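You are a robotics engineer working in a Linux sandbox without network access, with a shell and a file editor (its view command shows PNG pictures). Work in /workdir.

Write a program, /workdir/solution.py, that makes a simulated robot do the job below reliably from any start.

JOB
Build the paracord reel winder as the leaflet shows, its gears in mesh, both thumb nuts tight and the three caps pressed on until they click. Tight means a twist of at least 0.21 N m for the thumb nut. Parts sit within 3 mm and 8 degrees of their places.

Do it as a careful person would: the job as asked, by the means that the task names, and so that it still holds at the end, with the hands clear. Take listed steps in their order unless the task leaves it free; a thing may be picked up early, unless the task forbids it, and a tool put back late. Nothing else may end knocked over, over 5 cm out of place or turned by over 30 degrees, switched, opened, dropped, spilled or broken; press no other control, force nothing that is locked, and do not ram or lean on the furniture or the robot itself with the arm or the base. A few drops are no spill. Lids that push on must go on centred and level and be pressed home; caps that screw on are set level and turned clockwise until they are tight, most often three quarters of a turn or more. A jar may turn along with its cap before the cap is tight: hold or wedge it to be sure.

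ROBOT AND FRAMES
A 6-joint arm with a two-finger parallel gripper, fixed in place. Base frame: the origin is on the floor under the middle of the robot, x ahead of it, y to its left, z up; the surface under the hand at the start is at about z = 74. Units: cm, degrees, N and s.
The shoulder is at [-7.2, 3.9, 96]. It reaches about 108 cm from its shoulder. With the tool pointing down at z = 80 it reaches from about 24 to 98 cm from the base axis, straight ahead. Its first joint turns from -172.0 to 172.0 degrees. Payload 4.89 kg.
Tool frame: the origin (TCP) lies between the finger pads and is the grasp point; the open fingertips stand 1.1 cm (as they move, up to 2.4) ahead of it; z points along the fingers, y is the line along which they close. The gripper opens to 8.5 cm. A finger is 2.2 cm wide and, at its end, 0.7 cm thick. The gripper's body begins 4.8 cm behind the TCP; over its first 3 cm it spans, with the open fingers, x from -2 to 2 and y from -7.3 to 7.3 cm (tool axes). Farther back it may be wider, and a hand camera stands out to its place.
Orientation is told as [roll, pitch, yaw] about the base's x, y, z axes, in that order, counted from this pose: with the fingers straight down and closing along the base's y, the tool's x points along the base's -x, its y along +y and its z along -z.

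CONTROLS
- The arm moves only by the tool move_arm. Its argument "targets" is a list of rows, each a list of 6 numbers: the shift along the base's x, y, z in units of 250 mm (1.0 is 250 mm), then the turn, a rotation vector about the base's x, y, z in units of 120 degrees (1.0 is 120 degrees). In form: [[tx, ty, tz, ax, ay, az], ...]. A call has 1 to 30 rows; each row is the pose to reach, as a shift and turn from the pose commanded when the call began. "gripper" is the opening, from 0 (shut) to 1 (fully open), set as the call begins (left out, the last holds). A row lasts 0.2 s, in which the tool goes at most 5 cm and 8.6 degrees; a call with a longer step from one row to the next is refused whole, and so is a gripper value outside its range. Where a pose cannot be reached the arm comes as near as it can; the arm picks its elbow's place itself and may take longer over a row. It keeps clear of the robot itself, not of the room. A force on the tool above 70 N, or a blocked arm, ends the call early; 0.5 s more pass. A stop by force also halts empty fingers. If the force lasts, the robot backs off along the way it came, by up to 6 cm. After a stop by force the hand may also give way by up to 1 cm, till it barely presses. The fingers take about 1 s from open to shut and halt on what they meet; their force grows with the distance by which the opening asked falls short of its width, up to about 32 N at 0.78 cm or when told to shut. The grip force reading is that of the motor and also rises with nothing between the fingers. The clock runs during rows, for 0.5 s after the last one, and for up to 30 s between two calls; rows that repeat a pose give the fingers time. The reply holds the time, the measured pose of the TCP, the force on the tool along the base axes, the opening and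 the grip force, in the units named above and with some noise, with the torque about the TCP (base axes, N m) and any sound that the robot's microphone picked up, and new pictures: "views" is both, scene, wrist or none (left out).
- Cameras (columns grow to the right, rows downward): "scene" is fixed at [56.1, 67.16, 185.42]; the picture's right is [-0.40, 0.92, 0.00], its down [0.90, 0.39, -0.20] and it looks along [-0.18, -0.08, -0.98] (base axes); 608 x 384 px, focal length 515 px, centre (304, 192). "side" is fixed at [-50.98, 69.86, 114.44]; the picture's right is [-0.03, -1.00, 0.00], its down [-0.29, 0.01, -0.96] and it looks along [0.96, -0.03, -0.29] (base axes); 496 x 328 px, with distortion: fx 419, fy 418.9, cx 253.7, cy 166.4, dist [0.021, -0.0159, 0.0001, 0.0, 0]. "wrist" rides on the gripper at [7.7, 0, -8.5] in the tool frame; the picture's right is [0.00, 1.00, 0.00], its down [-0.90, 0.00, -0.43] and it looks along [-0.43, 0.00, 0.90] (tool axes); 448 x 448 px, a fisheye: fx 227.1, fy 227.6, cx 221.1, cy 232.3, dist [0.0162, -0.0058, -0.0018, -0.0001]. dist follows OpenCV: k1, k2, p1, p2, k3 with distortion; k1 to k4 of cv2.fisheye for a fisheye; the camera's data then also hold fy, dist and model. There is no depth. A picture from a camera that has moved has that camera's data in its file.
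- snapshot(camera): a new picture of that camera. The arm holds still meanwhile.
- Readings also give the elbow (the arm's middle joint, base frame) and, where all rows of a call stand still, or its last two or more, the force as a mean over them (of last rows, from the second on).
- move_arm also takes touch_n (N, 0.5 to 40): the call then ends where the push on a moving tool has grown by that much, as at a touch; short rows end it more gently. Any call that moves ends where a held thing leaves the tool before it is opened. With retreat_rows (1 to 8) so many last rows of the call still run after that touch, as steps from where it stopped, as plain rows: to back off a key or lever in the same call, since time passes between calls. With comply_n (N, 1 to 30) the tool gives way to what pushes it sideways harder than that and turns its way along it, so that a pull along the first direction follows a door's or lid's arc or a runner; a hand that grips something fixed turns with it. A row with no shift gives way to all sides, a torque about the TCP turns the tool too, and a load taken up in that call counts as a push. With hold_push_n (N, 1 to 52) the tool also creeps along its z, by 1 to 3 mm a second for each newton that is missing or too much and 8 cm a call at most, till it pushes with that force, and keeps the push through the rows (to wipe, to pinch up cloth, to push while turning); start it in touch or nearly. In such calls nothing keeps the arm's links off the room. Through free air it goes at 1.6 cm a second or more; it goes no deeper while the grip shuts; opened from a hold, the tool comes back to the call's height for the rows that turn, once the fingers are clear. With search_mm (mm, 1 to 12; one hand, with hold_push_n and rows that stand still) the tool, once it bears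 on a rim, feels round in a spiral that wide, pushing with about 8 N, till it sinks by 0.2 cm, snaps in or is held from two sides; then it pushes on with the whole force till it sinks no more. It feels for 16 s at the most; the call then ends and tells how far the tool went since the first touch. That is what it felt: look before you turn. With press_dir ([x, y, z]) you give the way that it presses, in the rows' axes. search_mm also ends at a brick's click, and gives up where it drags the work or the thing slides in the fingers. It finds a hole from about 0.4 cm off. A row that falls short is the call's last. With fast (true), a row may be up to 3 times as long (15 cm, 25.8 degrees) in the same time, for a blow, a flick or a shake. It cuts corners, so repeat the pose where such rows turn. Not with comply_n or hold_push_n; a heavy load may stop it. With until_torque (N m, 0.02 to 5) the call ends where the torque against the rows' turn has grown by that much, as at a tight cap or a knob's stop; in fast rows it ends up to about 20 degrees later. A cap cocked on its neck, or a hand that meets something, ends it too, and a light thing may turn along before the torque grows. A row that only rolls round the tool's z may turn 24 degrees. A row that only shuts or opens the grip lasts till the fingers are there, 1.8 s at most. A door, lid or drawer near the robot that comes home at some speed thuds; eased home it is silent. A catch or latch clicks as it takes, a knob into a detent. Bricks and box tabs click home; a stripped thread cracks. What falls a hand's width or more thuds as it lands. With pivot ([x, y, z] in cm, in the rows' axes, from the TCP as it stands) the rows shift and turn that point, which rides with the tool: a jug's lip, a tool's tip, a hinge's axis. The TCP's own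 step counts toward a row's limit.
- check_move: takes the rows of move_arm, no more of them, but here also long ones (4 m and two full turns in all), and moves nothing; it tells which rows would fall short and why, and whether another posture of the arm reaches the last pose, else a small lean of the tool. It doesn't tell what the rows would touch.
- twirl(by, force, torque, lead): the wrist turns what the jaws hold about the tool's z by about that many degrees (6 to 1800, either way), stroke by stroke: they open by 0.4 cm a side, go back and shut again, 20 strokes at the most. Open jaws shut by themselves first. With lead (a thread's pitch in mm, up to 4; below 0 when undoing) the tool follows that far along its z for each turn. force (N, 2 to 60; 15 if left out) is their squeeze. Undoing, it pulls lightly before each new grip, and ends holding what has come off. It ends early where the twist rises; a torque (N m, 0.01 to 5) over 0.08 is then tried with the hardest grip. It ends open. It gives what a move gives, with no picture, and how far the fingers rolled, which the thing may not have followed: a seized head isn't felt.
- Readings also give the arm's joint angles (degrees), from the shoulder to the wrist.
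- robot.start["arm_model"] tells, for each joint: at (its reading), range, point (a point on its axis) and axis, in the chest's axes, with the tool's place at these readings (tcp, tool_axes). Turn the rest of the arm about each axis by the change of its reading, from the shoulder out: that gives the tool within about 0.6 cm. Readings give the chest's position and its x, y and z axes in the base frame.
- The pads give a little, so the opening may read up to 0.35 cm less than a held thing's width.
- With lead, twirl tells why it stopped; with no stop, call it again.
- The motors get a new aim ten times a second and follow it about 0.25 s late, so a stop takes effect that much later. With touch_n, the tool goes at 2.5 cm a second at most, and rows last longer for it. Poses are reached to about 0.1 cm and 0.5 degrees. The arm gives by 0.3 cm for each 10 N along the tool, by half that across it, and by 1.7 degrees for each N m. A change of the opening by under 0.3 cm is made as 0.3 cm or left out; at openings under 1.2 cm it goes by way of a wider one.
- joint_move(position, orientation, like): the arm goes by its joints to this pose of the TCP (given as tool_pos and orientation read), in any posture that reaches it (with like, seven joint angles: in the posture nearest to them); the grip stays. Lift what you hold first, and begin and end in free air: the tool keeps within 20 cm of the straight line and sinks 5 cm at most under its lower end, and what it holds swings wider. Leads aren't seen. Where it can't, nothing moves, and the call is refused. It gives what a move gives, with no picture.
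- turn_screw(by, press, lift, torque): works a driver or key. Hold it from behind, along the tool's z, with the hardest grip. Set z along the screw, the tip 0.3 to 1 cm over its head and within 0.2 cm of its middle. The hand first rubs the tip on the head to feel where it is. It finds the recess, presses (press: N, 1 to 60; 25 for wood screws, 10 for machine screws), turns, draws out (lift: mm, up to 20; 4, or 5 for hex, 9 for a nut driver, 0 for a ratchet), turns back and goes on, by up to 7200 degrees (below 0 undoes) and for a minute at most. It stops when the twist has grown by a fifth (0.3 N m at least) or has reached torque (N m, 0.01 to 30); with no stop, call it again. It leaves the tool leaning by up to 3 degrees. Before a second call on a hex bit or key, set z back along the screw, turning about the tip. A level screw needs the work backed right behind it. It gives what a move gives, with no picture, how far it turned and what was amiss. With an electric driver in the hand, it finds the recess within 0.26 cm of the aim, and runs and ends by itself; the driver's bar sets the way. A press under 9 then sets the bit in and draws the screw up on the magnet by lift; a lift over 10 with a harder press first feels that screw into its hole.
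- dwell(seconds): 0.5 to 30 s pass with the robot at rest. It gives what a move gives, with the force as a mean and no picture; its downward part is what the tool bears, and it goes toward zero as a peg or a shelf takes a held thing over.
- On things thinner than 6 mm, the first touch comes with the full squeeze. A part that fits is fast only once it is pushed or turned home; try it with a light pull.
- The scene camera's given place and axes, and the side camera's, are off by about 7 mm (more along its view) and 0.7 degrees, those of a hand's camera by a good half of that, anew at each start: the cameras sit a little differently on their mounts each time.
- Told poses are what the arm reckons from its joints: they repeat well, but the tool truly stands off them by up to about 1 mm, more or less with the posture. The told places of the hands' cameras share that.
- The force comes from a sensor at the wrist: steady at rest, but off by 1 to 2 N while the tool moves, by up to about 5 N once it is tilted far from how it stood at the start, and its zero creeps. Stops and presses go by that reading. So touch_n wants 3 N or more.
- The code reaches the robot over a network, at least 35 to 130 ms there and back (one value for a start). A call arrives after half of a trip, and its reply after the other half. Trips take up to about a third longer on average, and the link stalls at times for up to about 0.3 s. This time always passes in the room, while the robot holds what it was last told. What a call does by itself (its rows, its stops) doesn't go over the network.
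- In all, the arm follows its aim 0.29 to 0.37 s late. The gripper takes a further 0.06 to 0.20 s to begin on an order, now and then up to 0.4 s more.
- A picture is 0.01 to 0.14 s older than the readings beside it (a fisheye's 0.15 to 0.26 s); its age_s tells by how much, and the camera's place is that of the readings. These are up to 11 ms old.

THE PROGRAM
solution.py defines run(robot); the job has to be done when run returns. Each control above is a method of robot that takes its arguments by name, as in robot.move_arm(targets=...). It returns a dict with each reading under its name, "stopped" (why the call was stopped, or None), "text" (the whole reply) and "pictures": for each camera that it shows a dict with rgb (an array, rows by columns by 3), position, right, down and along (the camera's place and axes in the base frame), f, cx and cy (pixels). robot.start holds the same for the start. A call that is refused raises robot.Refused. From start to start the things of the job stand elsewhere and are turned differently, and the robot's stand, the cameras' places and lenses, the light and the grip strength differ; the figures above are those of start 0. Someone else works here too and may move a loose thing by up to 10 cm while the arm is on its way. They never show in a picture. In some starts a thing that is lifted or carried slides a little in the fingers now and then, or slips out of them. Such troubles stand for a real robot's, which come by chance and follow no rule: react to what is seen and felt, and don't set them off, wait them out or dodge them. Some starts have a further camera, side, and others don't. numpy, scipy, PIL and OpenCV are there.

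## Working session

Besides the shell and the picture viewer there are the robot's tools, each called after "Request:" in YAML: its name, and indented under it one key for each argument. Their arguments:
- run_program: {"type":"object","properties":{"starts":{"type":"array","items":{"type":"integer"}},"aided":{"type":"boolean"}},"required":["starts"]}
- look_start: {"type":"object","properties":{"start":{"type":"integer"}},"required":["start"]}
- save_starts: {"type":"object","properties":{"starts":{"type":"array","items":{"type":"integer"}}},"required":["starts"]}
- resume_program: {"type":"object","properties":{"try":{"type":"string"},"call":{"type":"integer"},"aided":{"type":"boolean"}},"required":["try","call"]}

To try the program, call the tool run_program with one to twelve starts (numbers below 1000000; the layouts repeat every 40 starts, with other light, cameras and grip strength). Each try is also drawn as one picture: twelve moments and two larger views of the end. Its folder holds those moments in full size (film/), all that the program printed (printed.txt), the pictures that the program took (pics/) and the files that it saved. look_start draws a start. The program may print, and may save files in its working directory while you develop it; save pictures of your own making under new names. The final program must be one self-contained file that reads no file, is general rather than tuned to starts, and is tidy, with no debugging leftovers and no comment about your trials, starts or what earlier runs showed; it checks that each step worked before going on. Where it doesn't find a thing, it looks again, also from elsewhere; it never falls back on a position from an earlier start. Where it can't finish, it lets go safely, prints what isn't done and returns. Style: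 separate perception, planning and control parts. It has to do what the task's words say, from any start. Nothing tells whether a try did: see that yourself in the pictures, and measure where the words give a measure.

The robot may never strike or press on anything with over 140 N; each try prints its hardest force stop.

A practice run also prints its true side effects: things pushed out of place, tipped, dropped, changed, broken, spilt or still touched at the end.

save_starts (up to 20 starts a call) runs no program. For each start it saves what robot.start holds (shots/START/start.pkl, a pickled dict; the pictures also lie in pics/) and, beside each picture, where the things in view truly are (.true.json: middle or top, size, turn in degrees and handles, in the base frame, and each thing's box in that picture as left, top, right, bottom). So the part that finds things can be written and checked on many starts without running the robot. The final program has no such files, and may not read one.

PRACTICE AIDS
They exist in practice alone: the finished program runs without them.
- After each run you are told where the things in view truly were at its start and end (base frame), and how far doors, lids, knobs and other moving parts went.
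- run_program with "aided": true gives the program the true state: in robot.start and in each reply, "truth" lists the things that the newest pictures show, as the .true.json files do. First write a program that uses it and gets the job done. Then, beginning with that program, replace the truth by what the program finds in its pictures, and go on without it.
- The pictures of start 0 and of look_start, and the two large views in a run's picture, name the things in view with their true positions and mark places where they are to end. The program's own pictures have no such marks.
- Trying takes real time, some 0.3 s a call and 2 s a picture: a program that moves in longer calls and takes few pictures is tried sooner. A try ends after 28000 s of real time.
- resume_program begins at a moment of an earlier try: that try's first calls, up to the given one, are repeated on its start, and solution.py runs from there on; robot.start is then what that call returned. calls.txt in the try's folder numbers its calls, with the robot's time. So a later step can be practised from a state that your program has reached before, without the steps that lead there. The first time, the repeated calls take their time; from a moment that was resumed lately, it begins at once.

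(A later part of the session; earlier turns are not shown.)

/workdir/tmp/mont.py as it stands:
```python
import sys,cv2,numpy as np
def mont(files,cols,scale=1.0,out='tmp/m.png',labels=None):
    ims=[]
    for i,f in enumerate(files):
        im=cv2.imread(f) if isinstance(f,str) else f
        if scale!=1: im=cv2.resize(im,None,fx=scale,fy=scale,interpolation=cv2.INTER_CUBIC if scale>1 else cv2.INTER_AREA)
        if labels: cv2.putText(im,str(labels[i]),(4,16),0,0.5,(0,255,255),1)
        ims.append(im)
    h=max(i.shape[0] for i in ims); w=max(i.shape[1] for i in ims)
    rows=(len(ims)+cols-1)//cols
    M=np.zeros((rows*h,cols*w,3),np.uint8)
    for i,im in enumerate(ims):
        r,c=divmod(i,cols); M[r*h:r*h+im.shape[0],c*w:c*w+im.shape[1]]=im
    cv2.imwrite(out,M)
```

```bash
cd /workdir && cat src/00_head.py src/10_geometry.py src/15_gripper.py src/20_camera.py
```

```text
"""Builds the paracord reel winder as its leaflet shows.

Perception finds the table, the leaflet, the base and the loose parts by fitting their edges and
colours to the pictures.  Planning picks grasps and paths that the arm reaches without touching
anything.  Control moves the arm and feels each part home.  The job ties them together.
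"""

import functools
import itertools
import math
from dataclasses import dataclass

import cv2
import numpy as np
from scipy.spatial.transform import Rotation
# ----------------------------------------------------------------------------------------------
# Geometry helpers.  Lengths are in cm, angles in degrees, poses are 4x4 matrices.
# ----------------------------------------------------------------------------------------------

UP = np.array([0.0, 0.0, 1.0])
TOOL_DOWN = np.diag([-1.0, 1.0, -1.0])


def rotation(vector):
    return Rotation.from_rotvec(vector, degrees=True).as_matrix()


def rotation_vector(matrix):
    return Rotation.from_matrix(matrix).as_rotvec(degrees=True)


def pose(position=(0, 0, 0), axes=None):
    result = np.eye(4)
    result[:3, 3] = position
    if axes is not None:
        result[:3, :3] = axes
    return result


def upright(x, y, z, yaw=0.0):
    return pose((x, y, z), rotation((0, 0, yaw)))


def tool_axes(yaw, lean=0.0):
    """Fingers down, pointing `lean` degrees towards the heading `yaw`; the camera is behind."""
    return rotation((0, 0, yaw)) @ rotation((0, -lean, 0)) @ TOOL_DOWN


def inverse(frame):
    return pose(-frame[:3, 3] @ frame[:3, :3], frame[:3, :3].T)


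def carry(frame, points):
    return np.asarray(points, float) @ frame[:3, :3].T + frame[:3, 3]


def shifted(frame, shift):
    return pose(frame[:3, 3] + shift, frame[:3, :3])


def turned(frame, vector, about=None):
    about = frame[:3, 3] if about is None else np.asarray(about, float)
    turn = rotation(vector)
    return pose(about + turn @ (frame[:3, 3] - about), turn @ frame[:3, :3])


def yaw_of(frame):
    """Heading of a frame, read from its y axis (which a lean of the tool leaves level)."""
    return math.degrees(math.atan2(-frame[0, 1], frame[1, 1]))


def lean_of(tool):
    """The lean of a tool pose, as tool_axes counts it."""
    return math.degrees(math.atan2(tool[:3, 2] @ heading(yaw_of(tool)), -tool[2, 2]))


def tilt_of(frame):
    return math.degrees(math.acos(min(1.0, abs(frame[2, 2]))))


def heading(yaw):
    return np.array([math.cos(math.radians(yaw)), math.sin(math.radians(yaw)), 0.0])


def bearing(vector):
    return math.degrees(math.atan2(vector[1], vector[0]))


def wrap(angle, period=360.0):
    return (angle + period / 2) % period - period / 2


def gap(a, b):
    """Distance between two points, seen from above."""
    return math.hypot(a[0] - b[0], a[1] - b[1])
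# ----------------------------------------------------------------------------------------------
# The robot
# ----------------------------------------------------------------------------------------------

FULL_OPENING = 8.5
FISHEYE_RADIUS = 236
CAMERA_IN_TOOL = np.array([7.7, 0.0, -8.5])
SHOULDER = np.array([6.0, 0.0, 96.0])
UPPER_ARM, FOREARM, WRIST_ASIDE, WRIST_LINK, TOOL_LENGTH = 42.5, 39.2, 13.4, 10.0, 24.2


def finger_reach(opening):
    """How far the fingertips stand ahead of the TCP at this opening."""
    return -3.3 + math.sqrt(5.715 ** 2 - (opening / 2 - 0.6) ** 2)


def gripper_blocks(opening, grow=0.0):
    """The gripper as blocks (low corner, high corner) in the tool frame."""
    tip, half = finger_reach(opening), opening / 2
    blocks = [((-2.0, -4.5, -7.8), (2.0, 4.5, -4.8)), ((-3.8, -4.5, -14.0), (3.8, 4.5, -7.8))]
    for inner, outer, width, back, front in ((half, half + 0.8, 1.1, tip - 3.8, tip),
                                             (half + 0.7, half + 1.5, 0.8, tip - 3.8, tip - 1.0),
                                             (half / 2 + 0.45, half / 2 + 5.1, 1.9, -9.0, tip - 3.9)):
        blocks.append(((-width, inner, back), (width, outer, front)))
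        blocks.append(((-width, -outer, back), (width, -inner, front)))
    return [(np.array(low) - grow, np.array(high) + grow) for low, high in blocks]


ATTACHMENTS = [(np.array([3.5, -2.2, -13.0]), np.array([10.5, 2.2, -7.2])),    # camera
               (np.array([-6.3, -3.0, -13.0]), np.array([-3.5, 3.0, -7.7]))]   # connector
# ----------------------------------------------------------------------------------------------
# Perception: cameras and the fitting of edge models to pictures
# ----------------------------------------------------------------------------------------------


def sample(image, pixels):
    """Bilinear look-up of an image at an array of (column, row) places."""
    flat = np.asarray(pixels, np.float32).reshape(-1, 2)
    padded = np.zeros((-(-len(flat) // 1024) * 1024, 2), np.float32)
    padded[:len(flat)] = flat
    values = cv2.remap(image, padded.reshape(-1, 1024, 2), None, cv2.INTER_LINEAR,
                       borderMode=cv2.BORDER_REPLICATE)
    return values.reshape(len(padded), -1)[:len(flat)].reshape(pixels.shape[:-1] + image.shape[2:])


class View:
    """One picture with its camera; for the hand camera also the tool's pose and opening.

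    Colours are kept as log(red / green), log(green / blue) and log(brightness).
    """

    def __init__(self, picture, tool=None, opening=0.0, mount=np.zeros(6)):
        self.rgb = np.ascontiguousarray(picture["rgb"])
        self.tone = 100.0 * (self.rgb.astype(np.float32) / 255.0 + 0.02) ** 0.7
        red, green, blue = cv2.split(cv2.GaussianBlur(self.rgb.astype(np.float32), (0, 0), 0.8) + 4.0)
        self.colour = np.log(cv2.merge([red / green, green / blue, (red + green + blue) / 3]))
        left, _, right = np.linalg.svd([picture["right"], picture["down"], picture["along"]])
        self.told = pose(picture["position"], (left @ right).T)
        self.focal = np.array([picture["f"], picture.get("fy", picture["f"])])
        self.centre = np.array([picture["cx"], picture["cy"]])
        self.fisheye = picture.get("model") == "fisheye"
        self.dist = np.array(picture.get("dist", np.zeros(5)), float)
        self.tool, self.opening = tool, opening
        self.slopes = None
        self.remount(mount)

    def remount(self, mount):
        """Corrects the told place by a shift and a turn in the camera's own axes."""
        self.frame = self.told @ pose(mount[:3], rotation(mount[3:]))

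    @property
    def eye(self):
        return self.frame[:3, 3]

    def _stretch(self, square):
        """The lens' radial scale at this squared angle (fisheye) or squared radius."""
        k = self.dist if self.fisheye else (*self.dist[:2], self.dist[4], 0.0)
        return 1 + square * (k[0] + square * (k[1] + square * (k[2] + square * k[3])))

    def project(self, points):
        local = (points - self.eye) @ self.frame[:3, :3]
        radius = np.maximum(np.hypot(local[..., 0], local[..., 1]), 1e-9)
        if self.fisheye:
            off_axis = np.arctan2(radius, local[..., 2])
            stretch = self._stretch(np.minimum(off_axis, 1.3) ** 2)
        else:
            off_axis = radius / np.maximum(local[..., 2], 1e-3)
            stretch = self._stretch(np.minimum(off_axis, 1.0) ** 2)
        return local[..., :2] * (off_axis * stretch / radius)[..., None] * self.focal + self.centre

    def rays(self, pixels):
        flat = (np.asarray(pixels, float) - self.centre) / self.focal
        seen = np.maximum(np.hypot(flat[..., 0], flat[..., 1]), 1e-9)
        off_axis = seen
        for _ in range(5):
            off_axis = seen / self._stretch(off_axis ** 2)
        angle = off_axis if self.fisheye else np.arctan(off_axis)
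        local = np.concatenate([flat * (np.sin(angle) / seen)[..., None], np.cos(angle)[..., None]], -1)
        return local @ self.frame[:3, :3].T

    def on_level(self, pixels, z):
        rays = self.rays(pixels)
        return self.eye + rays * ((z - self.eye[2]) / np.minimum(rays[..., 2], -1e-3))[..., None]

    def shows(self, points, screens=()):
        """Which points lie in the picture, neither behind the gripper nor behind a (shape, pose)."""
        pixels = self.project(points)
        inside = np.all((pixels > 4) & (pixels < np.array(self.rgb.shape[1::-1]) - 5), -1)
        if self.tool is not None:
            inside &= np.linalg.norm(pixels - self.centre, axis=-1) < FISHEYE_RADIUS - 4
            gripper = Shape()
            gripper.blocks = gripper_blocks(self.opening)
            screens = [(gripper, self.tool), *screens]
        for screen, place in screens:
            back = inverse(place)
            inside[inside] = ~screen.hides(carry(back, self.eye), carry(back, points[inside]), 0.1)
        return inside

    def edge_strength(self, pixels, normals):
        """How sharply the colour changes across the given normals."""
        if self.slopes is None:
            smooth = cv2.GaussianBlur(self.tone, (0, 0), 0.7)
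            self.slopes = [cv2.Sobel(smooth, cv2.CV_32F, *order, scale=1 / 8) for order in ((1, 0), (0, 1))]
        by_column, by_row = (sample(slope, pixels) for slope in self.slopes)
        nx, ny = normals[..., :1], normals[..., 1:]
        across = np.linalg.norm(by_column * nx + by_row * ny, axis=-1)
        along = np.linalg.norm(by_row * nx - by_column * ny, axis=-1)
        return np.maximum(across - along, 0.0)

    def nearest_edges(self, pixels, normals, reach):
        """Offset (px) along each normal to the best edge within reach, and that edge's strength."""
        steps = np.arange(-reach - 1.0, reach + 1.01, 0.5)
        tangents = normals[:, ::-1] * (1, -1)
        line = pixels[:, None] + steps[:, None] * normals[:, None]
        profile = sum(sample(self.tone, line + side * tangents[:, None]) for side in (-0.7, 0, 0.7)) / 3
        slope = np.linalg.norm(profile[:, 3:] - profile[:, :-3], axis=-1) / 1.5
        places = (steps[3:] + steps[:-3]) / 2
        before, here, after = slope[:, :-2], slope[:, 1:-1], slope[:, 2:]
        peaks = (here >= before) & (here > after)
        merit = peaks * np.sqrt(here) * np.exp(-(places[1:-1] / reach) ** 2)
        pick = np.arange(len(pixels)), merit.argmax(1)
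        bend = np.minimum(before[pick] - 2 * here[pick] + after[pick], -1e-6)
        offset = places[1:-1][pick[1]] + np.clip(0.25 * (before[pick] - after[pick]) / bend, -0.25, 0.25)
        return offset, here[pick] * peaks[pick]


def behind_block(eye, points, low, high):
    """Which points are hidden from the eye by an axis-parallel block."""
    way = points - eye
    way = np.where(np.abs(way) < 1e-9, 1e-9, way)
    first, second = (np.asarray(low) - eye) / way, (np.asarray(high) - eye) / way
    enter = np.maximum(np.minimum(first, second).max(-1), 0.0)
    return enter < np.minimum(np.maximum(first, second).min(-1), 1.0)


def behind_drum(eye, points, x, y, radius, bottom, top):
    """Which points are hidden from the eye by an upright cylinder."""
    way, start = points - eye, eye[:2] - (x, y)
    a = np.maximum(way[..., 0] ** 2 + way[..., 1] ** 2, 1e-12)
    b = way[..., :2] @ start
    root = b * b - a * (start @ start - radius ** 2)
    half = np.sqrt(np.maximum(root, 0.0))
    rise = np.where(np.abs(way[..., 2]) < 1e-9, 1e-9, way[..., 2])
    first, second = (bottom - eye[2]) / rise, (top - eye[2]) / rise
    enter = np.maximum(np.maximum((-b - half) / a, np.minimum(first, second)), 0.0)
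    leave = np.minimum(np.minimum((-b + half) / a, np.maximum(first, second)), 1.0)
    return (root > 0) & (enter < leave)


class Shape:
    """The edges of a thing and the solids that hide them, with z = 0 at its foot."""

    def __init__(self, spacing=0.12):
        self.spacing = spacing
        self.edges = np.zeros((0, 7))    # point, tangent, weight
        self.drums, self.blocks = [], []

    def _add(self, points, tangents, weight):
        self.edges = np.vstack([self.edges, np.column_stack([points, tangents, np.full(len(points), weight)])])
        return self

    def ring(self, radius, z, x=0.0, y=0.0, weight=1.0):
        count = max(12, int(2 * math.pi * radius / self.spacing))
        angle = np.arange(count) * 2 * math.pi / count
        cos, sin, zero = np.cos(angle), np.sin(angle), np.zeros(count)
        return self._add(np.c_[x + radius * cos, y + radius * sin, zero + z], np.c_[-sin, cos, zero], weight)

    def line(self, start, end, weight=1.0):
        way = np.subtract(end, start)
        length = np.linalg.norm(way)
        count = max(1, int(length / self.spacing))
        points = start + (np.arange(count)[:, None] + 1) / (count + 1) * way
        return self._add(points, np.tile(way / length, (count, 1)), weight)

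    def frame(self, x0, x1, y0, y1, z, weight=1.0):
        corners = [(x0, y0, z), (x1, y0, z), (x1, y1, z), (x0, y1, z)]
        for index in range(4):
            self.line(corners[index - 1], corners[index], weight)
        return self

    def drum(self, radius, bottom, top, x=0.0, y=0.0, weight=1.0):
        """A solid upright cylinder; its two sides count as edges with this weight."""
        self.drums.append((x, y, radius, bottom, top, weight))
        return self

    def block(self, x0, x1, y0, y1, bottom, top):
        self.blocks.append((np.array([x0, y0, bottom]), np.array([x1, y1, top])))
        return self

    def solids(self):
        """The corners of each solid."""
        circle = np.array([heading(angle) for angle in range(0, 360, 20)])
        drums = [np.vstack([circle * radius + (x, y, z) for z in (bottom, top)])
                 for x, y, radius, bottom, top, _ in self.drums]
        return drums + [np.array(list(itertools.product(*zip(low, high)))) for low, high in self.blocks]

    def hides(self, eye, points, grow):
        hidden = np.zeros(points.shape[:-1], bool)
        for x, y, radius, bottom, top, _ in self.drums:
            hidden |= behind_drum(eye, points, x, y, radius + grow, bottom - grow, top + grow)
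        for low, high in self.blocks:
            hidden |= behind_block(eye, points, low - grow, high + grow)
        return hidden

    def visible(self, eye):
        """The edges seen from this point of the thing's own frame."""
        sides = Shape(self.spacing)
        for x, y, radius, bottom, top, weight in self.drums:
            distance = gap(eye, (x, y))
            if weight and distance > radius + 0.25 * (eye[2] - top):
                for sign in (-1, 1):
                    angle = bearing(eye[:2] - (x, y)) + sign * math.degrees(math.acos(radius / distance))
                    foot = np.array([x, y, bottom]) + radius * heading(angle)
                    sides.line(foot, foot + (top - bottom) * UP, weight)
        edges = np.vstack([self.edges, sides.edges])
        return edges[~self.hides(eye, edges[:, :3], -0.02)]


def edges_in_view(shape, frame, view, screens=()):
    """The shape's edges that this view shows; screens are (shape, pose) pairs that may hide them."""
    edges = shape.visible(carry(inverse(frame), view.eye))
    return edges[view.shows(carry(frame, edges[:, :3]), screens)]


def outline(edges, frame, view):
    """Pixels and unit normals of these edges in the view."""
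    pixels = view.project(carry(frame, edges[:, :3]))
    along = view.project(carry(frame, edges[:, :3] + 0.01 * edges[:, 3:6])) - pixels
    along /= np.maximum(np.linalg.norm(along, axis=1, keepdims=True), 1e-9)
    return pixels, along[:, ::-1] * (1, -1)


def align(shape, views, place, spread, reaches=(3, 2, 1.5, 1.5), screens=()):
    """Draws a shape onto the edges in the views.

    place(values, view) gives the shape's pose (and may move the view's camera); the values start
    at zero and are expected within `spread`.  Returns them with the share of edges that were found.
    """
    spread = np.asarray(spread, float)
    values, support = np.zeros(len(spread)), 0.0
    for reach in reaches:
        rows, misses, weights, total = [], [], [], 0.0
        for view in views:
            frame = place(values, view)
            edges = edges_in_view(shape, frame, view, screens)
            if len(edges) < 6:
                continue
            pixels, normals = outline(edges, frame, view)
            offset, strength = view.nearest_edges(pixels, normals, reach)
            moved = [view.project(carry(place(values + step, view), edges[:, :3]))
                     for step in 1e-3 * np.eye(len(values))]
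            rows.append(np.einsum("kij,ij->ik", np.array(moved) - pixels, normals) * 1e3)
            misses.append(offset)
            weights.append(edges[:, 6] * np.clip((strength - 0.8) / 3.0, 0.0, 1.0))
            total += edges[:, 6].sum()
        if not rows:
            return values, 0.0
        rows, misses, weights = np.vstack(rows), np.concatenate(misses), np.concatenate(weights)
        step = np.zeros(len(values))
        for scale in (1.0, 0.6, 0.35, 0.3):
            trust = weights / (1 + ((misses - rows @ step) / (scale * reach)) ** 2)
            step = np.linalg.solve(rows.T @ (rows * trust[:, None]) + np.diag(1 / spread ** 2),
                                   rows.T @ (misses * trust) - values / spread ** 2)
        values = values + step
        support = float(weights[np.abs(misses - rows @ step) < 0.8].sum() / total)
    return values, support
```

```bash
cd /workdir && cat src/25_kit.py src/30_site.py src/35_parts.py
```

```text
# ----------------------------------------------------------------------------------------------
# The kit: its parts and their places, as the leaflet shows them
# ----------------------------------------------------------------------------------------------

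BASE_LENGTH, BASE_WIDTH, BASE_TOP = 30.5, 9.0, 1.35
PIN_X = (-12.95, -7.365, -1.585, 2.973, 9.444)
PIN_TOP = (6.8, 8.22, 6.87, 10.87, 6.8)
SLOT_X = 13.43
LABEL = (-7.29, 3.78, -4.38, -3.04)


def base_shape():
    x, y = BASE_LENGTH / 2, BASE_WIDTH / 2
    shape = Shape(0.2).frame(-x, x, -y, y, BASE_TOP).frame(-x, x, -y, y, 0.0, 0.3).block(-x, x, -y, y, 0, BASE_TOP)
    shape.frame(*LABEL, BASE_TOP, 0.5).frame(SLOT_X - 0.23, SLOT_X + 0.23, -0.64, 0.64, BASE_TOP)
    for pin, top in zip(PIN_X, PIN_TOP):
        shape.drum(0.38, BASE_TOP, top - 0.1, pin)
    return shape


def tube_shape(radius, height):
    return Shape(0.1).ring(radius, height).ring(0.42, height).ring(radius, 0.0, weight=0.4).drum(radius, 0, height)


def cap_shape():
    shape = Shape(0.1).ring(0.96, 1.4, weight=0.3).ring(1.18, 1.05).ring(1.18, 0.0, weight=0.5)
    return shape.drum(1.18, 0, 1.05).drum(0.96, 1.05, 1.4, weight=0)


def gear_shape(teeth, root, tip, hub, squared):
    shape = Shape().drum(tip, 0, 1.0, weight=0).drum(1.03, 1.0, hub).ring(1.03, hub)
    for index in range(teeth):
        tooth = upright(0, 0, 1.0, 360 * index / teeth)
        for side in (-1, 1):
            shape.line(*carry(tooth, [(root, 0.25 * side, 0), (tip, 0.11 * side, 0)]))
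    if squared:
        return shape.frame(-0.66, 0.66, -0.66, 0.66, 4.7).ring(0.43, 4.7).block(-0.66, 0.66, -0.66, 0.66, hub, 4.7)
    return shape.ring(0.43, hub)


def plate_shape():
    shape = Shape(0.15).frame(-12.8, 12.8, -2, 2, 0.8).block(-12.8, 12.8, -2, 2, 0, 0.8).ring(0.555, 0.8, -8.41)
    for x, radius in ((-11.2, 0.43), (-5.6, 1.1), (0.175, 0.43), (4.74, 1.1), (11.2, 0.43)):
        shape.ring(radius, 0.8, x)
    return shape


def reel_shape():
    shape = Shape().ring(3.1, 4.1).ring(3.1, 0.3, weight=0.5).frame(-0.72, 0.72, -0.72, 0.72, 4.1, 2.0)
    return shape.drum(3.1, 3.8, 4.1, weight=0).drum(3.1, 0, 0.3, weight=0).drum(1.43, 0.3, 3.8)


def crank_shape():
    shape = Shape().ring(1.53, 1.4).ring(1.53, 0.0, weight=0.4).drum(1.53, 0, 1.4).frame(-0.71, 0.71, -0.71, 0.71, 1.4)
    shape.drum(0.81, 0.73, 3.6, -3.78, weight=0.4).ring(0.52, 4.0, -3.78, weight=0.3).block(-4.5, -1, -0.75, 0.75, 0, 0.73)
    for y, z in itertools.product((-0.75, 0.75), (0.0, 0.73)):
        shape.line((-1.4, y, z), (-4.5, y, z))
    return shape.drum(0.55, 3.6, 4.0, -3.78, weight=0)


def guide_shape():
    shape = Shape().ring(0.79, 1.35).drum(0.79, 0.95, 1.35).drum(0.47, 1.35, 6.8).block(-0.2, 0.2, -0.95, 0.95, 7, 8.9)
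    return shape


def holder_shape():
    """The wooden block in which the cord guide stands, with z = 0 at the guide's foot."""
    return Shape(0.15).frame(-2.8, 2.8, -2.8, 2.8, 0.95).block(-2.8, 2.8, -2.8, 2.8, -0.5, 0.95)


@dataclass(eq=False)
class Kind:
    """A kind of part.

    period: the turn after which it looks the same (0: round).  width, tips: where the fingers take
    it, with the heights of the fingertips over its foot to try.  grip_yaws: the turns of the tool
    to the part that can take it (None: any).  rest: the height of its foot over the table.
    """
    name: str
    shape: Shape
    radius: float
    height: float
    period: float
    width: float
    tips: tuple
    grip_yaws: tuple = None
    rest: float = 0.0


BASE = Kind("base", base_shape(), 15.9, max(PIN_TOP), 360, 0.0, ())
BUSH = Kind("bush", tube_shape(0.89, 0.87), 0.9, 0.87, 0, 1.8, (0.2,))
SMALL_GEAR = Kind("small gear", gear_shape(12, 1.5, 2.04, 3.45, True), 2.05, 4.7, 90, 2.07, (1.8, 2.3))
MIDDLE_GEAR = Kind("middle gear", gear_shape(18, 2.4, 2.97, 2.4, False), 3.0, 2.4, 20, 2.07, (1.25,))
LARGE_GEAR = Kind("large gear", gear_shape(20, 2.7, 3.25, 3.45, True), 3.25, 4.7, 90, 2.07, (1.3, 2.0))
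PILLAR = Kind("pillar", tube_shape(0.9, 3.4), 0.9, 3.4, 0, 1.8, (1.0, 2.1))
PLATE = Kind("bridge plate", plate_shape(), 13.0, 0.8, 360, 4.0, (-0.7, 0.0), (0, 180), 1.2)
NUT = Kind("thumb nut", tube_shape(1.37, 1.4), 1.4, 1.4, 0, 2.78, (0.3,))
REEL = Kind("reel", reel_shape(), 3.1, 4.1, 90, 6.2, (1.2, 2.0))
CRANK = Kind("crank", crank_shape(), 4.6, 4.0, 360, 3.08, (0.25,))
CAP = Kind("cap", cap_shape(), 1.2, 1.4, 0, 2.36, (0.25,))
GUIDE = Kind("cord guide", guide_shape(), 4.0, 8.9, 180, 0.94, (5.3, 4.0, 2.5), (80, 90, 100, 260, 270, 280), 0.5)


@dataclass(eq=False)
class Step:
    """A part's place on the base, and the height of its foot where it first meets pin or slot."""
    kind: Kind
    x: float
    z: float
    entry: float
    yaw: float = 0.0

    def seats(self, base):
        """All the poses in which the part sits as the leaflet shows."""
        return [base @ upright(self.x, 0, self.z, self.yaw + turn) for turn in np.arange(0, 360, self.kind.period or 15)]


def on_pin(kind, pin, z, yaw=0.0):
    return Step(kind, PIN_X[pin], z, PIN_TOP[pin], yaw)


STEPS = [on_pin(BUSH, 1, 1.38), on_pin(BUSH, 2, 1.38), on_pin(BUSH, 3, 1.38),
         on_pin(SMALL_GEAR, 3, 2.28), on_pin(MIDDLE_GEAR, 2, 2.28, 10.0), on_pin(LARGE_GEAR, 1, 2.28),
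         on_pin(PILLAR, 0, 1.38), on_pin(PILLAR, 4, 1.38),
         Step(PLATE, (PIN_X[0] + PIN_X[4]) / 2, 4.8, max(PIN_TOP)),
         on_pin(NUT, 0, 5.6), on_pin(NUT, 4, 5.6),
         on_pin(REEL, 3, 5.76), on_pin(CRANK, 1, 5.76, 90.0),
         on_pin(CAP, 1, PIN_TOP[1] - 0.86), on_pin(CAP, 2, PIN_TOP[2] - 0.86), on_pin(CAP, 3, PIN_TOP[3] - 0.86),
         Step(GUIDE, SLOT_X, 0.42, BASE_TOP)]


@dataclass(eq=False)
class Part:
    kind: Kind
    frame: np.ndarray

    @property
    def position(self):
        return self.frame[:3, 3]
# ----------------------------------------------------------------------------------------------
# Perception: the table and the leaflet
# ----------------------------------------------------------------------------------------------

TABLE_HEIGHT, TABLE_SIZE = 74.0, np.array([92.0, 57.5])
LEAFLET_WIDTH, LEAFLET_LENGTH, LEAFLET_LEAN = 42.0, 31.0, 30.0


def grid(xs, ys, z=0.0):
    """Points of a level grid, rows along y and columns along x."""
    x, y = np.meshgrid(xs, ys)
    return np.stack([x, y, np.full(x.shape, z)], -1)


def colours_at(views, points, screens=()):
    """The colour of each point in each view, NaN where the view does not show it."""
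    colours = np.array([sample(view.colour, view.project(points)) for view in views])
    for colour, view in zip(colours, views):
        colour[~view.shows(points, screens=screens)] = np.nan
    return colours


def mean_seen(values, axis=0):
    """Mean of the values that are not NaN; NaN where there are none."""
    count = np.isfinite(values).sum(axis)
    return np.where(count > 0, np.nansum(values, axis) / np.maximum(count, 1), np.nan)


@dataclass
class Table:
    """The top's middle, with x along it and y away from the robot, and half its length and depth."""
    frame: np.ndarray
    half: np.ndarray

    @property
    def z(self):
        return self.frame[2, 3]

    def inset(self, points):
        """How far inside the top's outline these points lie."""
        return (self.half - np.abs(carry(inverse(self.frame), points)[..., :2])).min(-1)

    def cells(self, step, rim=0.0):
        return carry(self.frame, grid(*(np.arange(rim - half, half - rim, step) for half in self.half)))


def best_rectangle(image, corner, step, half, band):
    """The pose and score of the rectangle along whose sides a level map falls off the most.

    The map's rows run along y and its columns along x, from `corner` in steps of `step`.
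    """
    size = len(image)
    middle = np.array(image.shape[::-1]) / 2 - 0.5
    span, reach = np.round(2 * half / step).astype(int), np.round(half / step).astype(int)
    shift, best = max(1, round(band / step)), (0.0, None)
    turn_step = min(3.0, math.degrees(band / half[0]))
    for yaw in np.arange(-90.0, 90.0, turn_step):
        level = cv2.warpAffine(image, cv2.getRotationMatrix2D(tuple(middle), yaw, 1.0), (size, size), borderValue=np.nan)
        score = np.zeros_like(level)
        for axis, length, distance in ((1, span[1], reach[0]), (0, span[0], reach[1])):
            fall = np.clip(np.nan_to_num(np.roll(level, shift, axis) - np.roll(level, -shift, axis)), -0.25, 0.25)
            fall = cv2.blur(fall, (1, length) if axis else (length, 1), borderType=cv2.BORDER_CONSTANT)
            score += (np.roll(fall, -distance, axis) - np.roll(fall, distance, axis)) * length / (2 * span.sum())
        _, top, _, place = cv2.minMaxLoc(score)
        if top > best[0]:
            centre = corner + step * (np.r_[middle, 0] + rotation((0, 0, yaw)) @ np.r_[place - middle, 0])
            best = top, upright(*centre, yaw)
    return best


def find_table(views, centre):
    """The wooden top near this point: a rectangle that is redder than the room round it."""
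    points = grid(*(np.arange(-100.0, 100.0) + c for c in centre[:2]), TABLE_HEIGHT)
    redness = mean_seen(colours_at(views, points))[..., 0].astype(np.float32)
    score, frame = best_rectangle(np.clip(redness, 0.05, 0.6), points[0, 0], 1.0, TABLE_SIZE / 2, 2.0)
    if score < 0.04:
        return None
    if frame[:2, 1] @ frame[:2, 3] < 0:
        frame = turned(frame, (0, 0, 180))
    return refine_table(Table(frame, TABLE_SIZE / 2), views)


def refine_table(table, views):
    """Moves each side of the table to where the redness falls off most steeply."""
    across, best = np.arange(-3.5, 3.6, 0.25), None
    for turn in np.arange(-2.0, 2.1, 0.5):
        frame, sides, total = table.frame @ upright(0, 0, 0, turn), [], 0.0
        for side in range(4):
            distance, length = table.half[side % 2], table.half[1 - side % 2] - 4
            band = carry(frame @ upright(0, 0, 0, 90 * side), grid(distance + across, np.arange(-length, length, 2.0)))
            redness = np.clip(mean_seen(colours_at(views, band)[..., 0]), -0.1, 0.6)
            fall = np.nansum(np.clip(redness[:, :-4] - redness[:, 4:], -0.2, 0.2), 0)
            sides.append(distance + (across[2:-2][fall.argmax()] if fall.max() > 0.5 else 0.0))
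            total += fall.max()
        if best is None or total > best[0]:
            best = total, frame, np.reshape(sides, (2, 2))
    _, frame, (high, low) = best
    return Table(frame @ upright(*(high - low) / 2, 0), (high + low) / 2)


def leaflet_sheet(foot):
    """The frame of the leaflet's face from that of its lower edge: y runs up the sheet."""
    return foot @ pose(axes=rotation((90 - LEAFLET_LEAN, 0, 0)))


def leaflet_shape():
    half = LEAFLET_WIDTH / 2
    return Shape(0.5).frame(-half, half, 0, LEAFLET_LENGTH, 0).block(-half, half, 0, LEAFLET_LENGTH, -0.3, 0)


def find_leaflet(views, table):
    """The lower edge of the leaflet: a bright sheet that leans back, with wood round it."""
    half = LEAFLET_WIDTH / 2
    rim = [((x, 0), (0, -1)) for x in np.arange(1 - half, half, 2.0)]
    rim += [((side * half, y), (side, 0)) for side in (-1, 1) for y in np.arange(1.0, 26.0, 2.0)]
    place, outward = np.array(rim).transpose(1, 0, 2)
    place, outward = np.c_[place, np.zeros(len(rim))], np.c_[outward, np.zeros(len(rim))]
    best = (0.0, None)
    for turn in (-8, -4, 0, 4, 8):
        axes = table.frame @ upright(0, 0, 0, turn)
        feet = carry(axes, grid(np.arange(half - table.half[0], table.half[0] - half), np.arange(-12, table.half[1] - 8)))
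        feet = feet.reshape(-1, 1, 3)
        inner, outer = (colours_at(views, feet + (place + side * outward) @ leaflet_sheet(axes)[:3, :3].T)
                        for side in (-0.8, 0.8))
        step = np.minimum(outer[..., 0] - inner[..., 0], 0.3) + 0.3 * np.minimum(inner[..., 2] - outer[..., 2], 0.8)
        score = np.nansum(mean_seen(step), -1) / len(rim)
        if score.max() > best[0]:
            best = score.max(), pose(feet[score.argmax(), 0], axes[:3, :3])
    return best[1] if best[0] > 0.15 else None
# ----------------------------------------------------------------------------------------------
# Perception: the base and the loose parts
# ----------------------------------------------------------------------------------------------


def square_cells(table, step, z):
    """A square grid along the robot's axes that covers the table, at this height over it."""
    reach = np.linalg.norm(table.half)
    return grid(*(np.arange(-reach, reach, step) + c for c in table.frame[:2, 3]), table.z + z)


def slide(frame, values):
    """The frame moved over the table by (x, y, yaw)."""
    return turned(shifted(frame, (values[0], values[1], 0.0)), (0.0, 0.0, values[2]))


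def find_base(views, table, screens):
    """The base: a grey rectangle on the wood, with its white label on the -y side."""
    points = square_cells(table, 0.5, BASE_TOP)
    redness = mean_seen(colours_at(views, points, screens))[..., 0].astype(np.float32)
    redness[table.inset(points) < 0] = np.nan
    score, frame = best_rectangle(-redness, points[0, 0], 0.5, np.array([BASE_LENGTH, BASE_WIDTH]) / 2, 0.8)
    if score < 0.1:
        return None
    label = grid(np.arange(LABEL[0], LABEL[1], 0.25), np.arange(LABEL[2] + 0.3, LABEL[3], 0.25), BASE_TOP).reshape(-1, 3)
    frames = [shifted(turned(frame, (0, 0, turn)), -BASE_TOP * UP) for turn in (0, 180)]
    return max(frames, key=lambda option: np.nan_to_num(mean_seen(colours_at(views, carry(option, label))[..., 2].ravel())))


def calibrate(views, base):
    """How the hand camera sits on its mount, and the base's exact pose, from views of the base."""
    def place(values, view):
        view.remount(values[3:])
        return slide(base, values)

    values, support = align(BASE.shape, views, place, (1, 1, 3) + (0.5,) * 6, reaches=(9, 7, 5, 4, 3, 2, 1.5, 1.5))
    return values[3:], slide(base, values), support
```

```bash
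cd /workdir && cat src/50_planning.py src/60_control.py dev/lib.py dev/ex11.py
```

```text
# ----------------------------------------------------------------------------------------------
# Planning: what the arm reaches, and what is in its way
# ----------------------------------------------------------------------------------------------

WALL_GAPS = (0.5, 0.5, 15.0)     # room beside the table: right, behind, left
ROLL_LIMIT = 168.0
LOWER_HALF = np.array([(0, 0, -1)] + [heading(yaw) * c - UP * s for yaw in range(0, 360, 45)
                                      for c, s in ((1, 0), (0.71, 0.71))])


def posture(tool):
    """The last joint's angle and balls (centre, radius) round the arm; None if out of reach."""
    axis = tool[:3, 2]
    wrist = tool[:3, 3] - TOOL_LENGTH * axis
    swing = bearing(wrist - SHOULDER) - math.degrees(math.asin(WRIST_ASIDE / max(gap(wrist, SHOULDER), 14.0)))
    ahead, left = heading(swing), heading(swing + 90)
    back = np.cross(left, axis)
    back /= np.linalg.norm(back)
    knuckle = wrist + WRIST_LINK * back
    forearm_end = knuckle - WRIST_ASIDE * left
    span = np.linalg.norm(forearm_end - SHOULDER)
    if not 22.0 < span < UPPER_ARM + FOREARM - 0.9:
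        return None
    rise = math.asin((forearm_end - SHOULDER)[2] / span)
    rise += math.acos((UPPER_ARM ** 2 + span ** 2 - FOREARM ** 2) / (2 * UPPER_ARM * span))
    elbow = SHOULDER + UPPER_ARM * (ahead * math.cos(rise) + UP * math.sin(rise))
    links = ((elbow, elbow + 15 * left, 6.5), (elbow, forearm_end, 4.5), (forearm_end - 1.8 * left, knuckle, 4.5),
             (knuckle + 2 * back, wrist, 4.5), (wrist - 2 * axis, wrist + 10 * axis, 4.5))
    balls = np.array([(*centre, radius) for start, end, radius in links for centre in np.linspace(start, end, 5)])
    roll = math.degrees(math.atan2(np.cross(back, tool[:3, 0]) @ axis, back @ tool[:3, 0]))
    return roll, balls


@functools.lru_cache
def gripper_points(opening):
    """Points all over the gripper's surface, in the tool frame."""
    points = []
    for low, high in gripper_blocks(opening) + ATTACHMENTS:
        spacing = 0.45 if high[2] > -1.0 else 0.85
        ticks = [np.linspace(a, b, 2 + int((b - a) / spacing)) for a, b in zip(low, high)]
        block = np.stack(np.meshgrid(*ticks), -1).reshape(-1, 3)
        points.append(block[np.any((block == low) | (block == high), 1)])
    return np.vstack(points)


class Relief:
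    """A height map of the table with the leaflet and these (shape, pose) things on it.

    It is kept in copies that are widened by growing margins.  A thing given as `snug` is widened
    by the smallest margin only.
    """

    CELL, MARGINS, RIM = 0.2, (0.25, 0.6, 1.3), 4.0

    def __init__(self, table, leaflet, things, snug=None):
        self.table, self.to_table = table, inverse(table.frame)
        size = np.ceil(2 * (table.half + self.RIM) / self.CELL).astype(int)
        self.maps = [np.full(size[::-1], table.z, np.float32)]
        if leaflet is None:
            self.maps[0] += LEAFLET_LENGTH
        else:
            half, slope = LEAFLET_WIDTH / 2 + 1.0, math.tan(math.radians(LEAFLET_LEAN))
            for rise in np.arange(1.0, LEAFLET_LENGTH * math.cos(math.radians(LEAFLET_LEAN)) + 2.0):
                front = (rise - 1.0) * slope - 0.7
                self._raise(carry(leaflet, [(-half, front, rise), (half, front, rise), (half, 25, rise), (-half, 25, rise)]))
        for shape, frame in things:
            self._add(shape, frame)
        self.maps = [cv2.dilate(self.maps[0], cv2.getStructuringElement(
            cv2.MORPH_ELLIPSE, (2 * round(margin / self.CELL) + 1,) * 2)) for margin in self.MARGINS]
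        if snug:
            self._add(*snug)

    def _cells(self, points):
        return (carry(self.to_table, points)[..., :2] + self.table.half + self.RIM) / self.CELL

    def _raise(self, corners):
        outline = cv2.convexHull(np.round(self._cells(corners)).astype(np.int32))
        mask = cv2.fillConvexPoly(np.zeros(self.maps[0].shape, np.uint8), outline, 1) > 0
        for heights in self.maps:
            heights[mask] = np.maximum(heights[mask], corners[:, 2].max())

    def _add(self, shape, frame):
        for corners in shape.solids():
            self._raise(carry(frame, corners))

    def heights(self, points, level):
        columns, rows = np.round(self._cells(points)).astype(int).T
        inside = (columns >= 0) & (rows >= 0) & (columns < self.maps[0].shape[1]) & (rows < self.maps[0].shape[0])
        heights = np.full(len(points), self.table.z)
        heights[inside] = self.maps[level][rows[inside], columns[inside]]
        return heights

    def wall_room(self, points):
        x, y, _ = carry(self.to_table, points).T
        (length, depth), (right, behind, left) = self.table.half, WALL_GAPS
        return np.minimum(np.minimum(length + right - x, depth + behind - y), length + left + x)

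    def arm_room(self, tool, opening):
        """How far arm and gripper stay off the walls; negative where they cannot take this pose."""
        arm = posture(tool)
        if arm is None or abs(arm[0]) > ROLL_LIMIT:
            return -100.0
        centres, radii = arm[1][:, :3], arm[1][:, 3]
        skin = (centres[:, None] + (radii[:, None, None] + 1.0) * LOWER_HALF).reshape(-1, 3)
        if np.any(skin[:, 2] < self.heights(skin, 2)):
            return -100.0
        hand = carry(tool, gripper_points(round(opening, 1))[::7])
        return min((self.wall_room(centres) - radii).min(), self.wall_room(hand).min()) - 1.0

    def lift_needed(self, points, level):
        """How far these points have to rise to be above everything."""
        return (self.heights(points, level) - points[:, 2]).max()

    def crowding(self, tool, opening):
        """A cost for how close this pose comes to things and walls; None where it touches them."""
        room = self.arm_room(tool, opening)
        points = carry(tool, gripper_points(round(opening, 1)))
        if room < 0 or self.lift_needed(points, 0) > -0.1:
            return None
        close = [cost for level, cost in ((1, 2.0), (2, 0.7)) if self.lift_needed(points, level) > -0.1]
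        return sum(close) + max(0.0, 2.0 - room) + max(0.0, abs(posture(tool)[0]) - 140) / 20


def blend(start, goal, turn):
    """Poses in small steps from start to goal, with the tool turning by `turn` about the vertical."""
    yaw, lean = yaw_of(start), lean_of(start)
    count = 1 + int(max(gap(start[:3, 3], goal[:3, 3]) / 2.0, abs(turn) / 7.0, abs(lean_of(goal) - lean) / 5.0))
    between = [pose(start[:3, 3] + share * (goal[:3, 3] - start[:3, 3]),
                    tool_axes(yaw + share * turn, lean + share * (lean_of(goal) - lean)))
               for share in np.arange(1, count) / count]
    return [start, *between, goal]


def arch(relief, poses, points, clearance, lowest):
    """The same way, rising no earlier and staying up no longer than these points of the hand need."""
    needed = []
    for tool in poses:
        placed = carry(tool, points)
        needed.append(tool[2, 3] + max(relief.lift_needed(placed, 2) + clearance, lowest - placed[:, 2].min()))
    needed = np.pad(needed, 1, "edge")
    needed = np.r_[poses[0][2, 3], np.maximum(np.maximum(needed[:-2], needed[2:]), needed[1:-1]), poses[-1][2, 3]]
    heights = np.minimum(np.maximum.accumulate(needed), np.maximum.accumulate(needed[::-1])[::-1])
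    return [shifted(tool, (z - tool[2, 3]) * UP) for tool, z in zip([poses[0], *poses, poses[-1]], heights)]


def plan_route(relief, start, goal, opening, load=None, clearance=2.0, lowest=0.0):
    """A way for the tool over everything; load: points of a held part in the tool frame."""
    points = gripper_points(round(opening, 1))
    if load is not None:
        points = np.vstack([points, load])
    hub = carry(relief.table.frame, (0, 6 - relief.table.half[1], 0))
    hub[2] = min(start[2, 3], goal[2, 3])
    middle = (start[:3, 3] + goal[:3, 3]) / 2
    least_room = min(0.0, relief.arm_room(start, opening), relief.arm_room(goal, opening)) - 0.5
    for via in (None, middle, (middle + hub) / 2, hub):
        stops = [start, goal] if via is None else [start, pose(via, start[:3, :3]), pose(via, goal[:3, :3]), goal]
        for long_way in (False, True):
            turn = wrap(yaw_of(goal) - yaw_of(start))
            turn -= math.copysign(360, turn) * long_way
            turns = [turn] if via is None else [0.0, turn, 0.0]
            poses = [tool for leg in zip(stops, stops[1:], turns) for tool in blend(*leg)]
            route = arch(relief, poses, points, clearance, relief.table.z + lowest)
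            if all(relief.arm_room(tool, opening) >= max(least_room, -10.0) for tool in route[1:]):
                return route
    return None


def plan_look(relief, tool, target, distance, lowest, screens=(), yaw=None, lean=0.0):
    """A pose near this one from which the hand camera looks down at the target."""
    options = []
    for trial_yaw, trial_lean, aside in itertools.product(range(0, 360, 15), (-35, -20, -10, 0, 10, 20, 35), (10, -10, 28)):
        axes = tool_axes(trial_yaw, trial_lean)
        eye = target - distance * tool_axes(trial_yaw, trial_lean + aside)[:, 2]
        turn = abs(wrap(trial_yaw - (yaw_of(tool) if yaw is None else yaw)))
        cost = abs(trial_lean + aside - lean) / 10 + abs(aside - 10) / 15 + abs(trial_lean) / 40 + turn / (90 if yaw is None else 15)
        options.append((cost, pose(eye - axes @ CAMERA_IN_TOOL, axes), eye))
    for _, look, eye in sorted(options, key=lambda option: option[0]):
        look = shifted(look, max(0.0, relief.table.z + lowest - look[2, 3]) * UP)
        hidden = any(shape.hides(carry(inverse(frame), eye), carry(inverse(frame), target), 0.0) for shape, frame in screens)
        if not hidden and relief.crowding(shifted(look, -2.0 * UP), FULL_OPENING) is not None \
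                and relief.arm_room(look, FULL_OPENING) > 1.0:
            return look
    return None
# ----------------------------------------------------------------------------------------------
# Control: moving the arm
# ----------------------------------------------------------------------------------------------


class Trouble(Exception):
    """Something did not go as planned."""


def steps_between(start, goal, stride, swing=8.0):
    """Poses from start (left out) to goal, at most `stride` cm and `swing` degrees apart."""
    shift, turn = goal[:3, 3] - start[:3, 3], rotation_vector(goal[:3, :3] @ start[:3, :3].T)
    count = max(1, math.ceil(np.linalg.norm(shift) / stride), math.ceil(np.linalg.norm(turn) / swing))
    return [turned(shifted(start, shift * share), turn * share) for share in np.arange(1, count + 1) / count]


class Arm:
    """The robot's arm, moved by poses of the tool, with its latest readings."""

    def __init__(self, robot):
        self.robot = robot
        self.mount = np.zeros(6)
        self.heard = ""
        self._read(robot.start)
        self.aim = self.tool

    def _read(self, reply):
        self.reply = reply
        self.tool = pose(reply["tool_pos"], Rotation.from_euler("xyz", reply["orientation"], degrees=True).as_matrix() @ TOOL_DOWN)
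        self.opening = min(max(reply["grip_width"], 0.0), FULL_OPENING)
        self.push = reply.get("mean force", reply["force"])[2]
        self.twist = reply["wrist_torque"][2]
        self.stopped = reply["stopped"]
        self.heard += f" {reply.get('heard', '')}"

    def _call(self, poses, **options):
        """One call through these poses.  Rows count from the aim, which the readings keep in check."""
        rows = [np.r_[(tool[:3, 3] - self.aim[:3, 3]) / 25.0, rotation_vector(tool[:3, :3] @ self.aim[:3, :3].T) / 120.0].tolist()
                for tool in poses]
        self._read(self.robot.move_arm(targets=rows, **options))
        shift = self.tool[:3, 3] - poses[-1][:3, 3]
        turn = rotation_vector(self.tool[:3, :3] @ poses[-1][:3, :3].T)
        yielded = self.stopped or "hold_push_n" in options or "comply_n" in options
        if yielded or np.linalg.norm(shift[:2]) > 0.3 or np.linalg.norm(turn) > 1.5:
            self.aim = shifted(self.tool, -0.03 * max(0.0, self.push - 2.0) * UP)
        elif abs(self.push) < 2.5:
            self.aim = turned(shifted(poses[-1], 0.3 * shift), 0.3 * turn)
        else:
            self.aim = poses[-1]

    def follow(self, route, stride=4.5, settle=1, views="none", **options):
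        """Goes through these poses; tells whether it got to the end without a stop."""
        poses = [self.aim]
        for tool in route:
            if not np.allclose(tool, poses[-1], atol=0.01):
                poses += steps_between(poses[-1], tool, stride)
        poses = poses[1:] + poses[-1:] * max(settle, len(poses) == 1)
        while poses:
            count = 1
            while count < min(len(poses), 30) and np.trace(poses[count][:3, :3] @ self.aim[:3, :3].T) > -0.9:
                count += 1
            batch, poses = poses[:count], poses[count:]
            self._call(batch, views="none" if poses else views, **options)
            if self.stopped:
                return False
        return True

    def grip(self, opening, views="none"):
        self._call([self.aim] * 2, gripper=min(1.0, opening / FULL_OPENING), views=views)

    def view(self):
        """The hand camera's picture from the latest call, or a new one."""
        if "wrist" not in self.reply["pictures"]:
            self._call([self.aim], views="wrist")
        return View(self.reply["pictures"]["wrist"], self.tool, self.opening, self.mount)

    def scene_view(self):
        return View(self.robot.snapshot(camera="scene")["pictures"]["scene"])
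import glob,json,pickle,sys,os
sys.path.insert(0,'/workdir/tmp')
from mont import mont
_src=''.join(open(f).read()+'\n\n' for f in sorted(glob.glob('/workdir/src/*.py')))
open('/workdir/tmp/_all.py','w').write(_src)
exec(compile(_src,'/workdir/tmp/_all.py','exec'))
np.set_printoptions(precision=3,suppress=True,linewidth=160)
CAM_IN_TOOL=pose([7.687,0,-8.4],np.array([[0,1,0],[-0.9028,0,-0.4301],[-0.4301,0,0.9028]]).T)
def V(png,mount=np.zeros(6),opening=8.5):
    p=json.load(open(png[:-4]+'.json')); p['rgb']=cv2.imread(png)[...,::-1]
    v=View(p,None,opening,mount)
    if 'wrist' in png: v.tool=v.told@inverse(CAM_IN_TOOL)
    return v
def draw(view,items,centre=None,size=60,zoom=6,lab='',screens=()):
    c=view.project(np.array(centre,float)) if centre is not None else view.centre
    x0,y0=c[0]-size,c[1]-size
    M=np.array([[zoom,0,-x0*zoom],[0,zoom,-y0*zoom]])
    im=cv2.warpAffine(np.ascontiguousarray(view.rgb[...,::-1]),M,(int(2*size*zoom),)*2,flags=cv2.INTER_CUBIC)
    im=(255*(im/255.)**0.7).astype(np.uint8)
    for shape,fr in items:
        e=edges_in_view(shape,fr,view,screens)
        if len(e)==0: continue
        for p in view.project(carry(fr,e[:,:3])):
            cv2.circle(im,(int((p[0]-x0)*zoom*4),int((p[1]-y0)*zoom*4)),4,(0,255,0),-1,cv2.LINE_AA,2)
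    cv2.putText(im,lab,(4,14),0,0.45,(0,255,255))
    return im
def REC(run):
    "-> scene view, truth dict list, [(tag, View)]"
    sc,tr,rec=pickle.load(open(f'/workdir/runs/{run}/rec.pkl','rb'))
    T={}
    for l in [tr]+[r[4] or [] for r in rec]:
        for t in l: T[(t['name'],tuple(t['centre']))]=t
    return View(sc),list(T.values()),[(r[0],View(r[1],r[2],r[3])) for r in rec]
def SITE(run):
    "calibrated survey: table, leaflet, base, views, truth"
    sc,T,vs=REC(run); W=[v for _,v in vs]; f=f'/workdir/runs/{run}/site.pkl'
    if not os.path.exists(f):
        table=find_table([sc],sc.on_level(sc.centre,74)); L=find_leaflet(W[:2],table); scr=[(leaflet_shape(),leaflet_sheet(L))]
        m,B,_=calibrate(W[10:],find_base(W[:10],table,scr))
        for v in W: v.remount(m)
        table=refine_table(table,W[:10]); pickle.dump((table.frame,table.half,L,B,m),open(f,'wb'))
    fr,h,L,B,m=pickle.load(open(f,'rb'))
    for v in W: v.remount(m)
    return Table(fr,h),L,B,W,T
NAMES={'shaft bush':BUSH,'large gear':LARGE_GEAR,'middle gear':MIDDLE_GEAR,'small gear':SMALL_GEAR,'pillar':PILLAR,'bridge plate':PLATE,'crank':CRANK,'winder reel':REEL,'cord guide':GUIDE,'shaft cap':CAP,'thumb nut':NUT,'winder base':BASE}
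def true_part(t):
    k=NAMES[t['name']]; fr=upright(*t['centre'][:2],74+k.rest,t['yaw'])
    return Part(k,fr@upright(1.53,0,0) if k is CRANK else fr)
import pickle
def run(robot):
    arm=Arm(robot); rec=[]
    def shot(tag):
        v=arm.view(); p=dict(arm.reply['pictures']['wrist']); rec.append((tag,p,arm.tool,arm.opening,arm.reply.get('truth'))); return v
    def go(relief,goal):
        r=plan_route(relief,arm.aim,goal,8.5,clearance=2,lowest=10.5)
        if r is None: print('no route'); return False
        if not arm.follow(r,settle=2,views='wrist'): print('stopped',arm.stopped)
        if gap(arm.tool[:3,3],goal[:3,3])>.3 or 'stops so far' in arm.reply: print('off',arm.tool[:3,3],goal[:3,3],arm.reply.get('stops so far'))
        d=posture(arm.tool)[0]-arm.reply['joint angles'][6]
        if abs(d)>1: print('roll',d)
        return True
    scene=View(robot.start['pictures']['scene'])
    table=find_table([scene],scene.on_level(scene.centre,74))
    relief=Relief(table,None,[])
    views=[]
    for u in (-12,12):
        look=plan_look(relief,arm.aim,carry(table.frame,(u,0,0)),48,35,lean=20)
        if look is not None and go(relief,look): views.append(shot('over'))
    leaflet=find_leaflet(views,table); print('leaflet',carry(inverse(table.frame),leaflet[:3,3]),wrap(yaw_of(leaflet)-yaw_of(table.frame)))
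    relief=Relief(table,leaflet,[]); scr=[(leaflet_shape(),leaflet_sheet(leaflet))]
    for u,v in ((33,-16),(33,10),(11,-3),(11,-18),(-11,-18),(-11,-3),(-33,10),(-33,-16)):
        look=plan_look(relief,arm.aim,carry(table.frame,(u,v,0)),27,14,scr)
        if look is None: print('no look',u,v); continue
        if go(relief,look): views.append(shot('survey'))
    b=[t for t in robot.start['truth'] if t['name']=='winder base'][0]; B=upright(*b['centre'][:2],74,b['yaw'])
    for x,yaw,lean in ((-7,0,20),(0,45,0),(7,90,25),(7,180,20),(0,135,0),(-7,90,-5)):
        look=plan_look(relief,arm.aim,carry(B,(x,0,1.3)),22,15,scr,yaw_of(B)%180-180*(yaw_of(B)%180>90+wrap(yaw_of(table.frame)))+yaw,lean)
        if look is not None and go(relief,look): shot('cal')
    print(len(rec),arm.reply['time_s'])
    pickle.dump((dict(robot.start['pictures']['scene']),robot.start['truth'],rec),open('rec.pkl','wb'))
```

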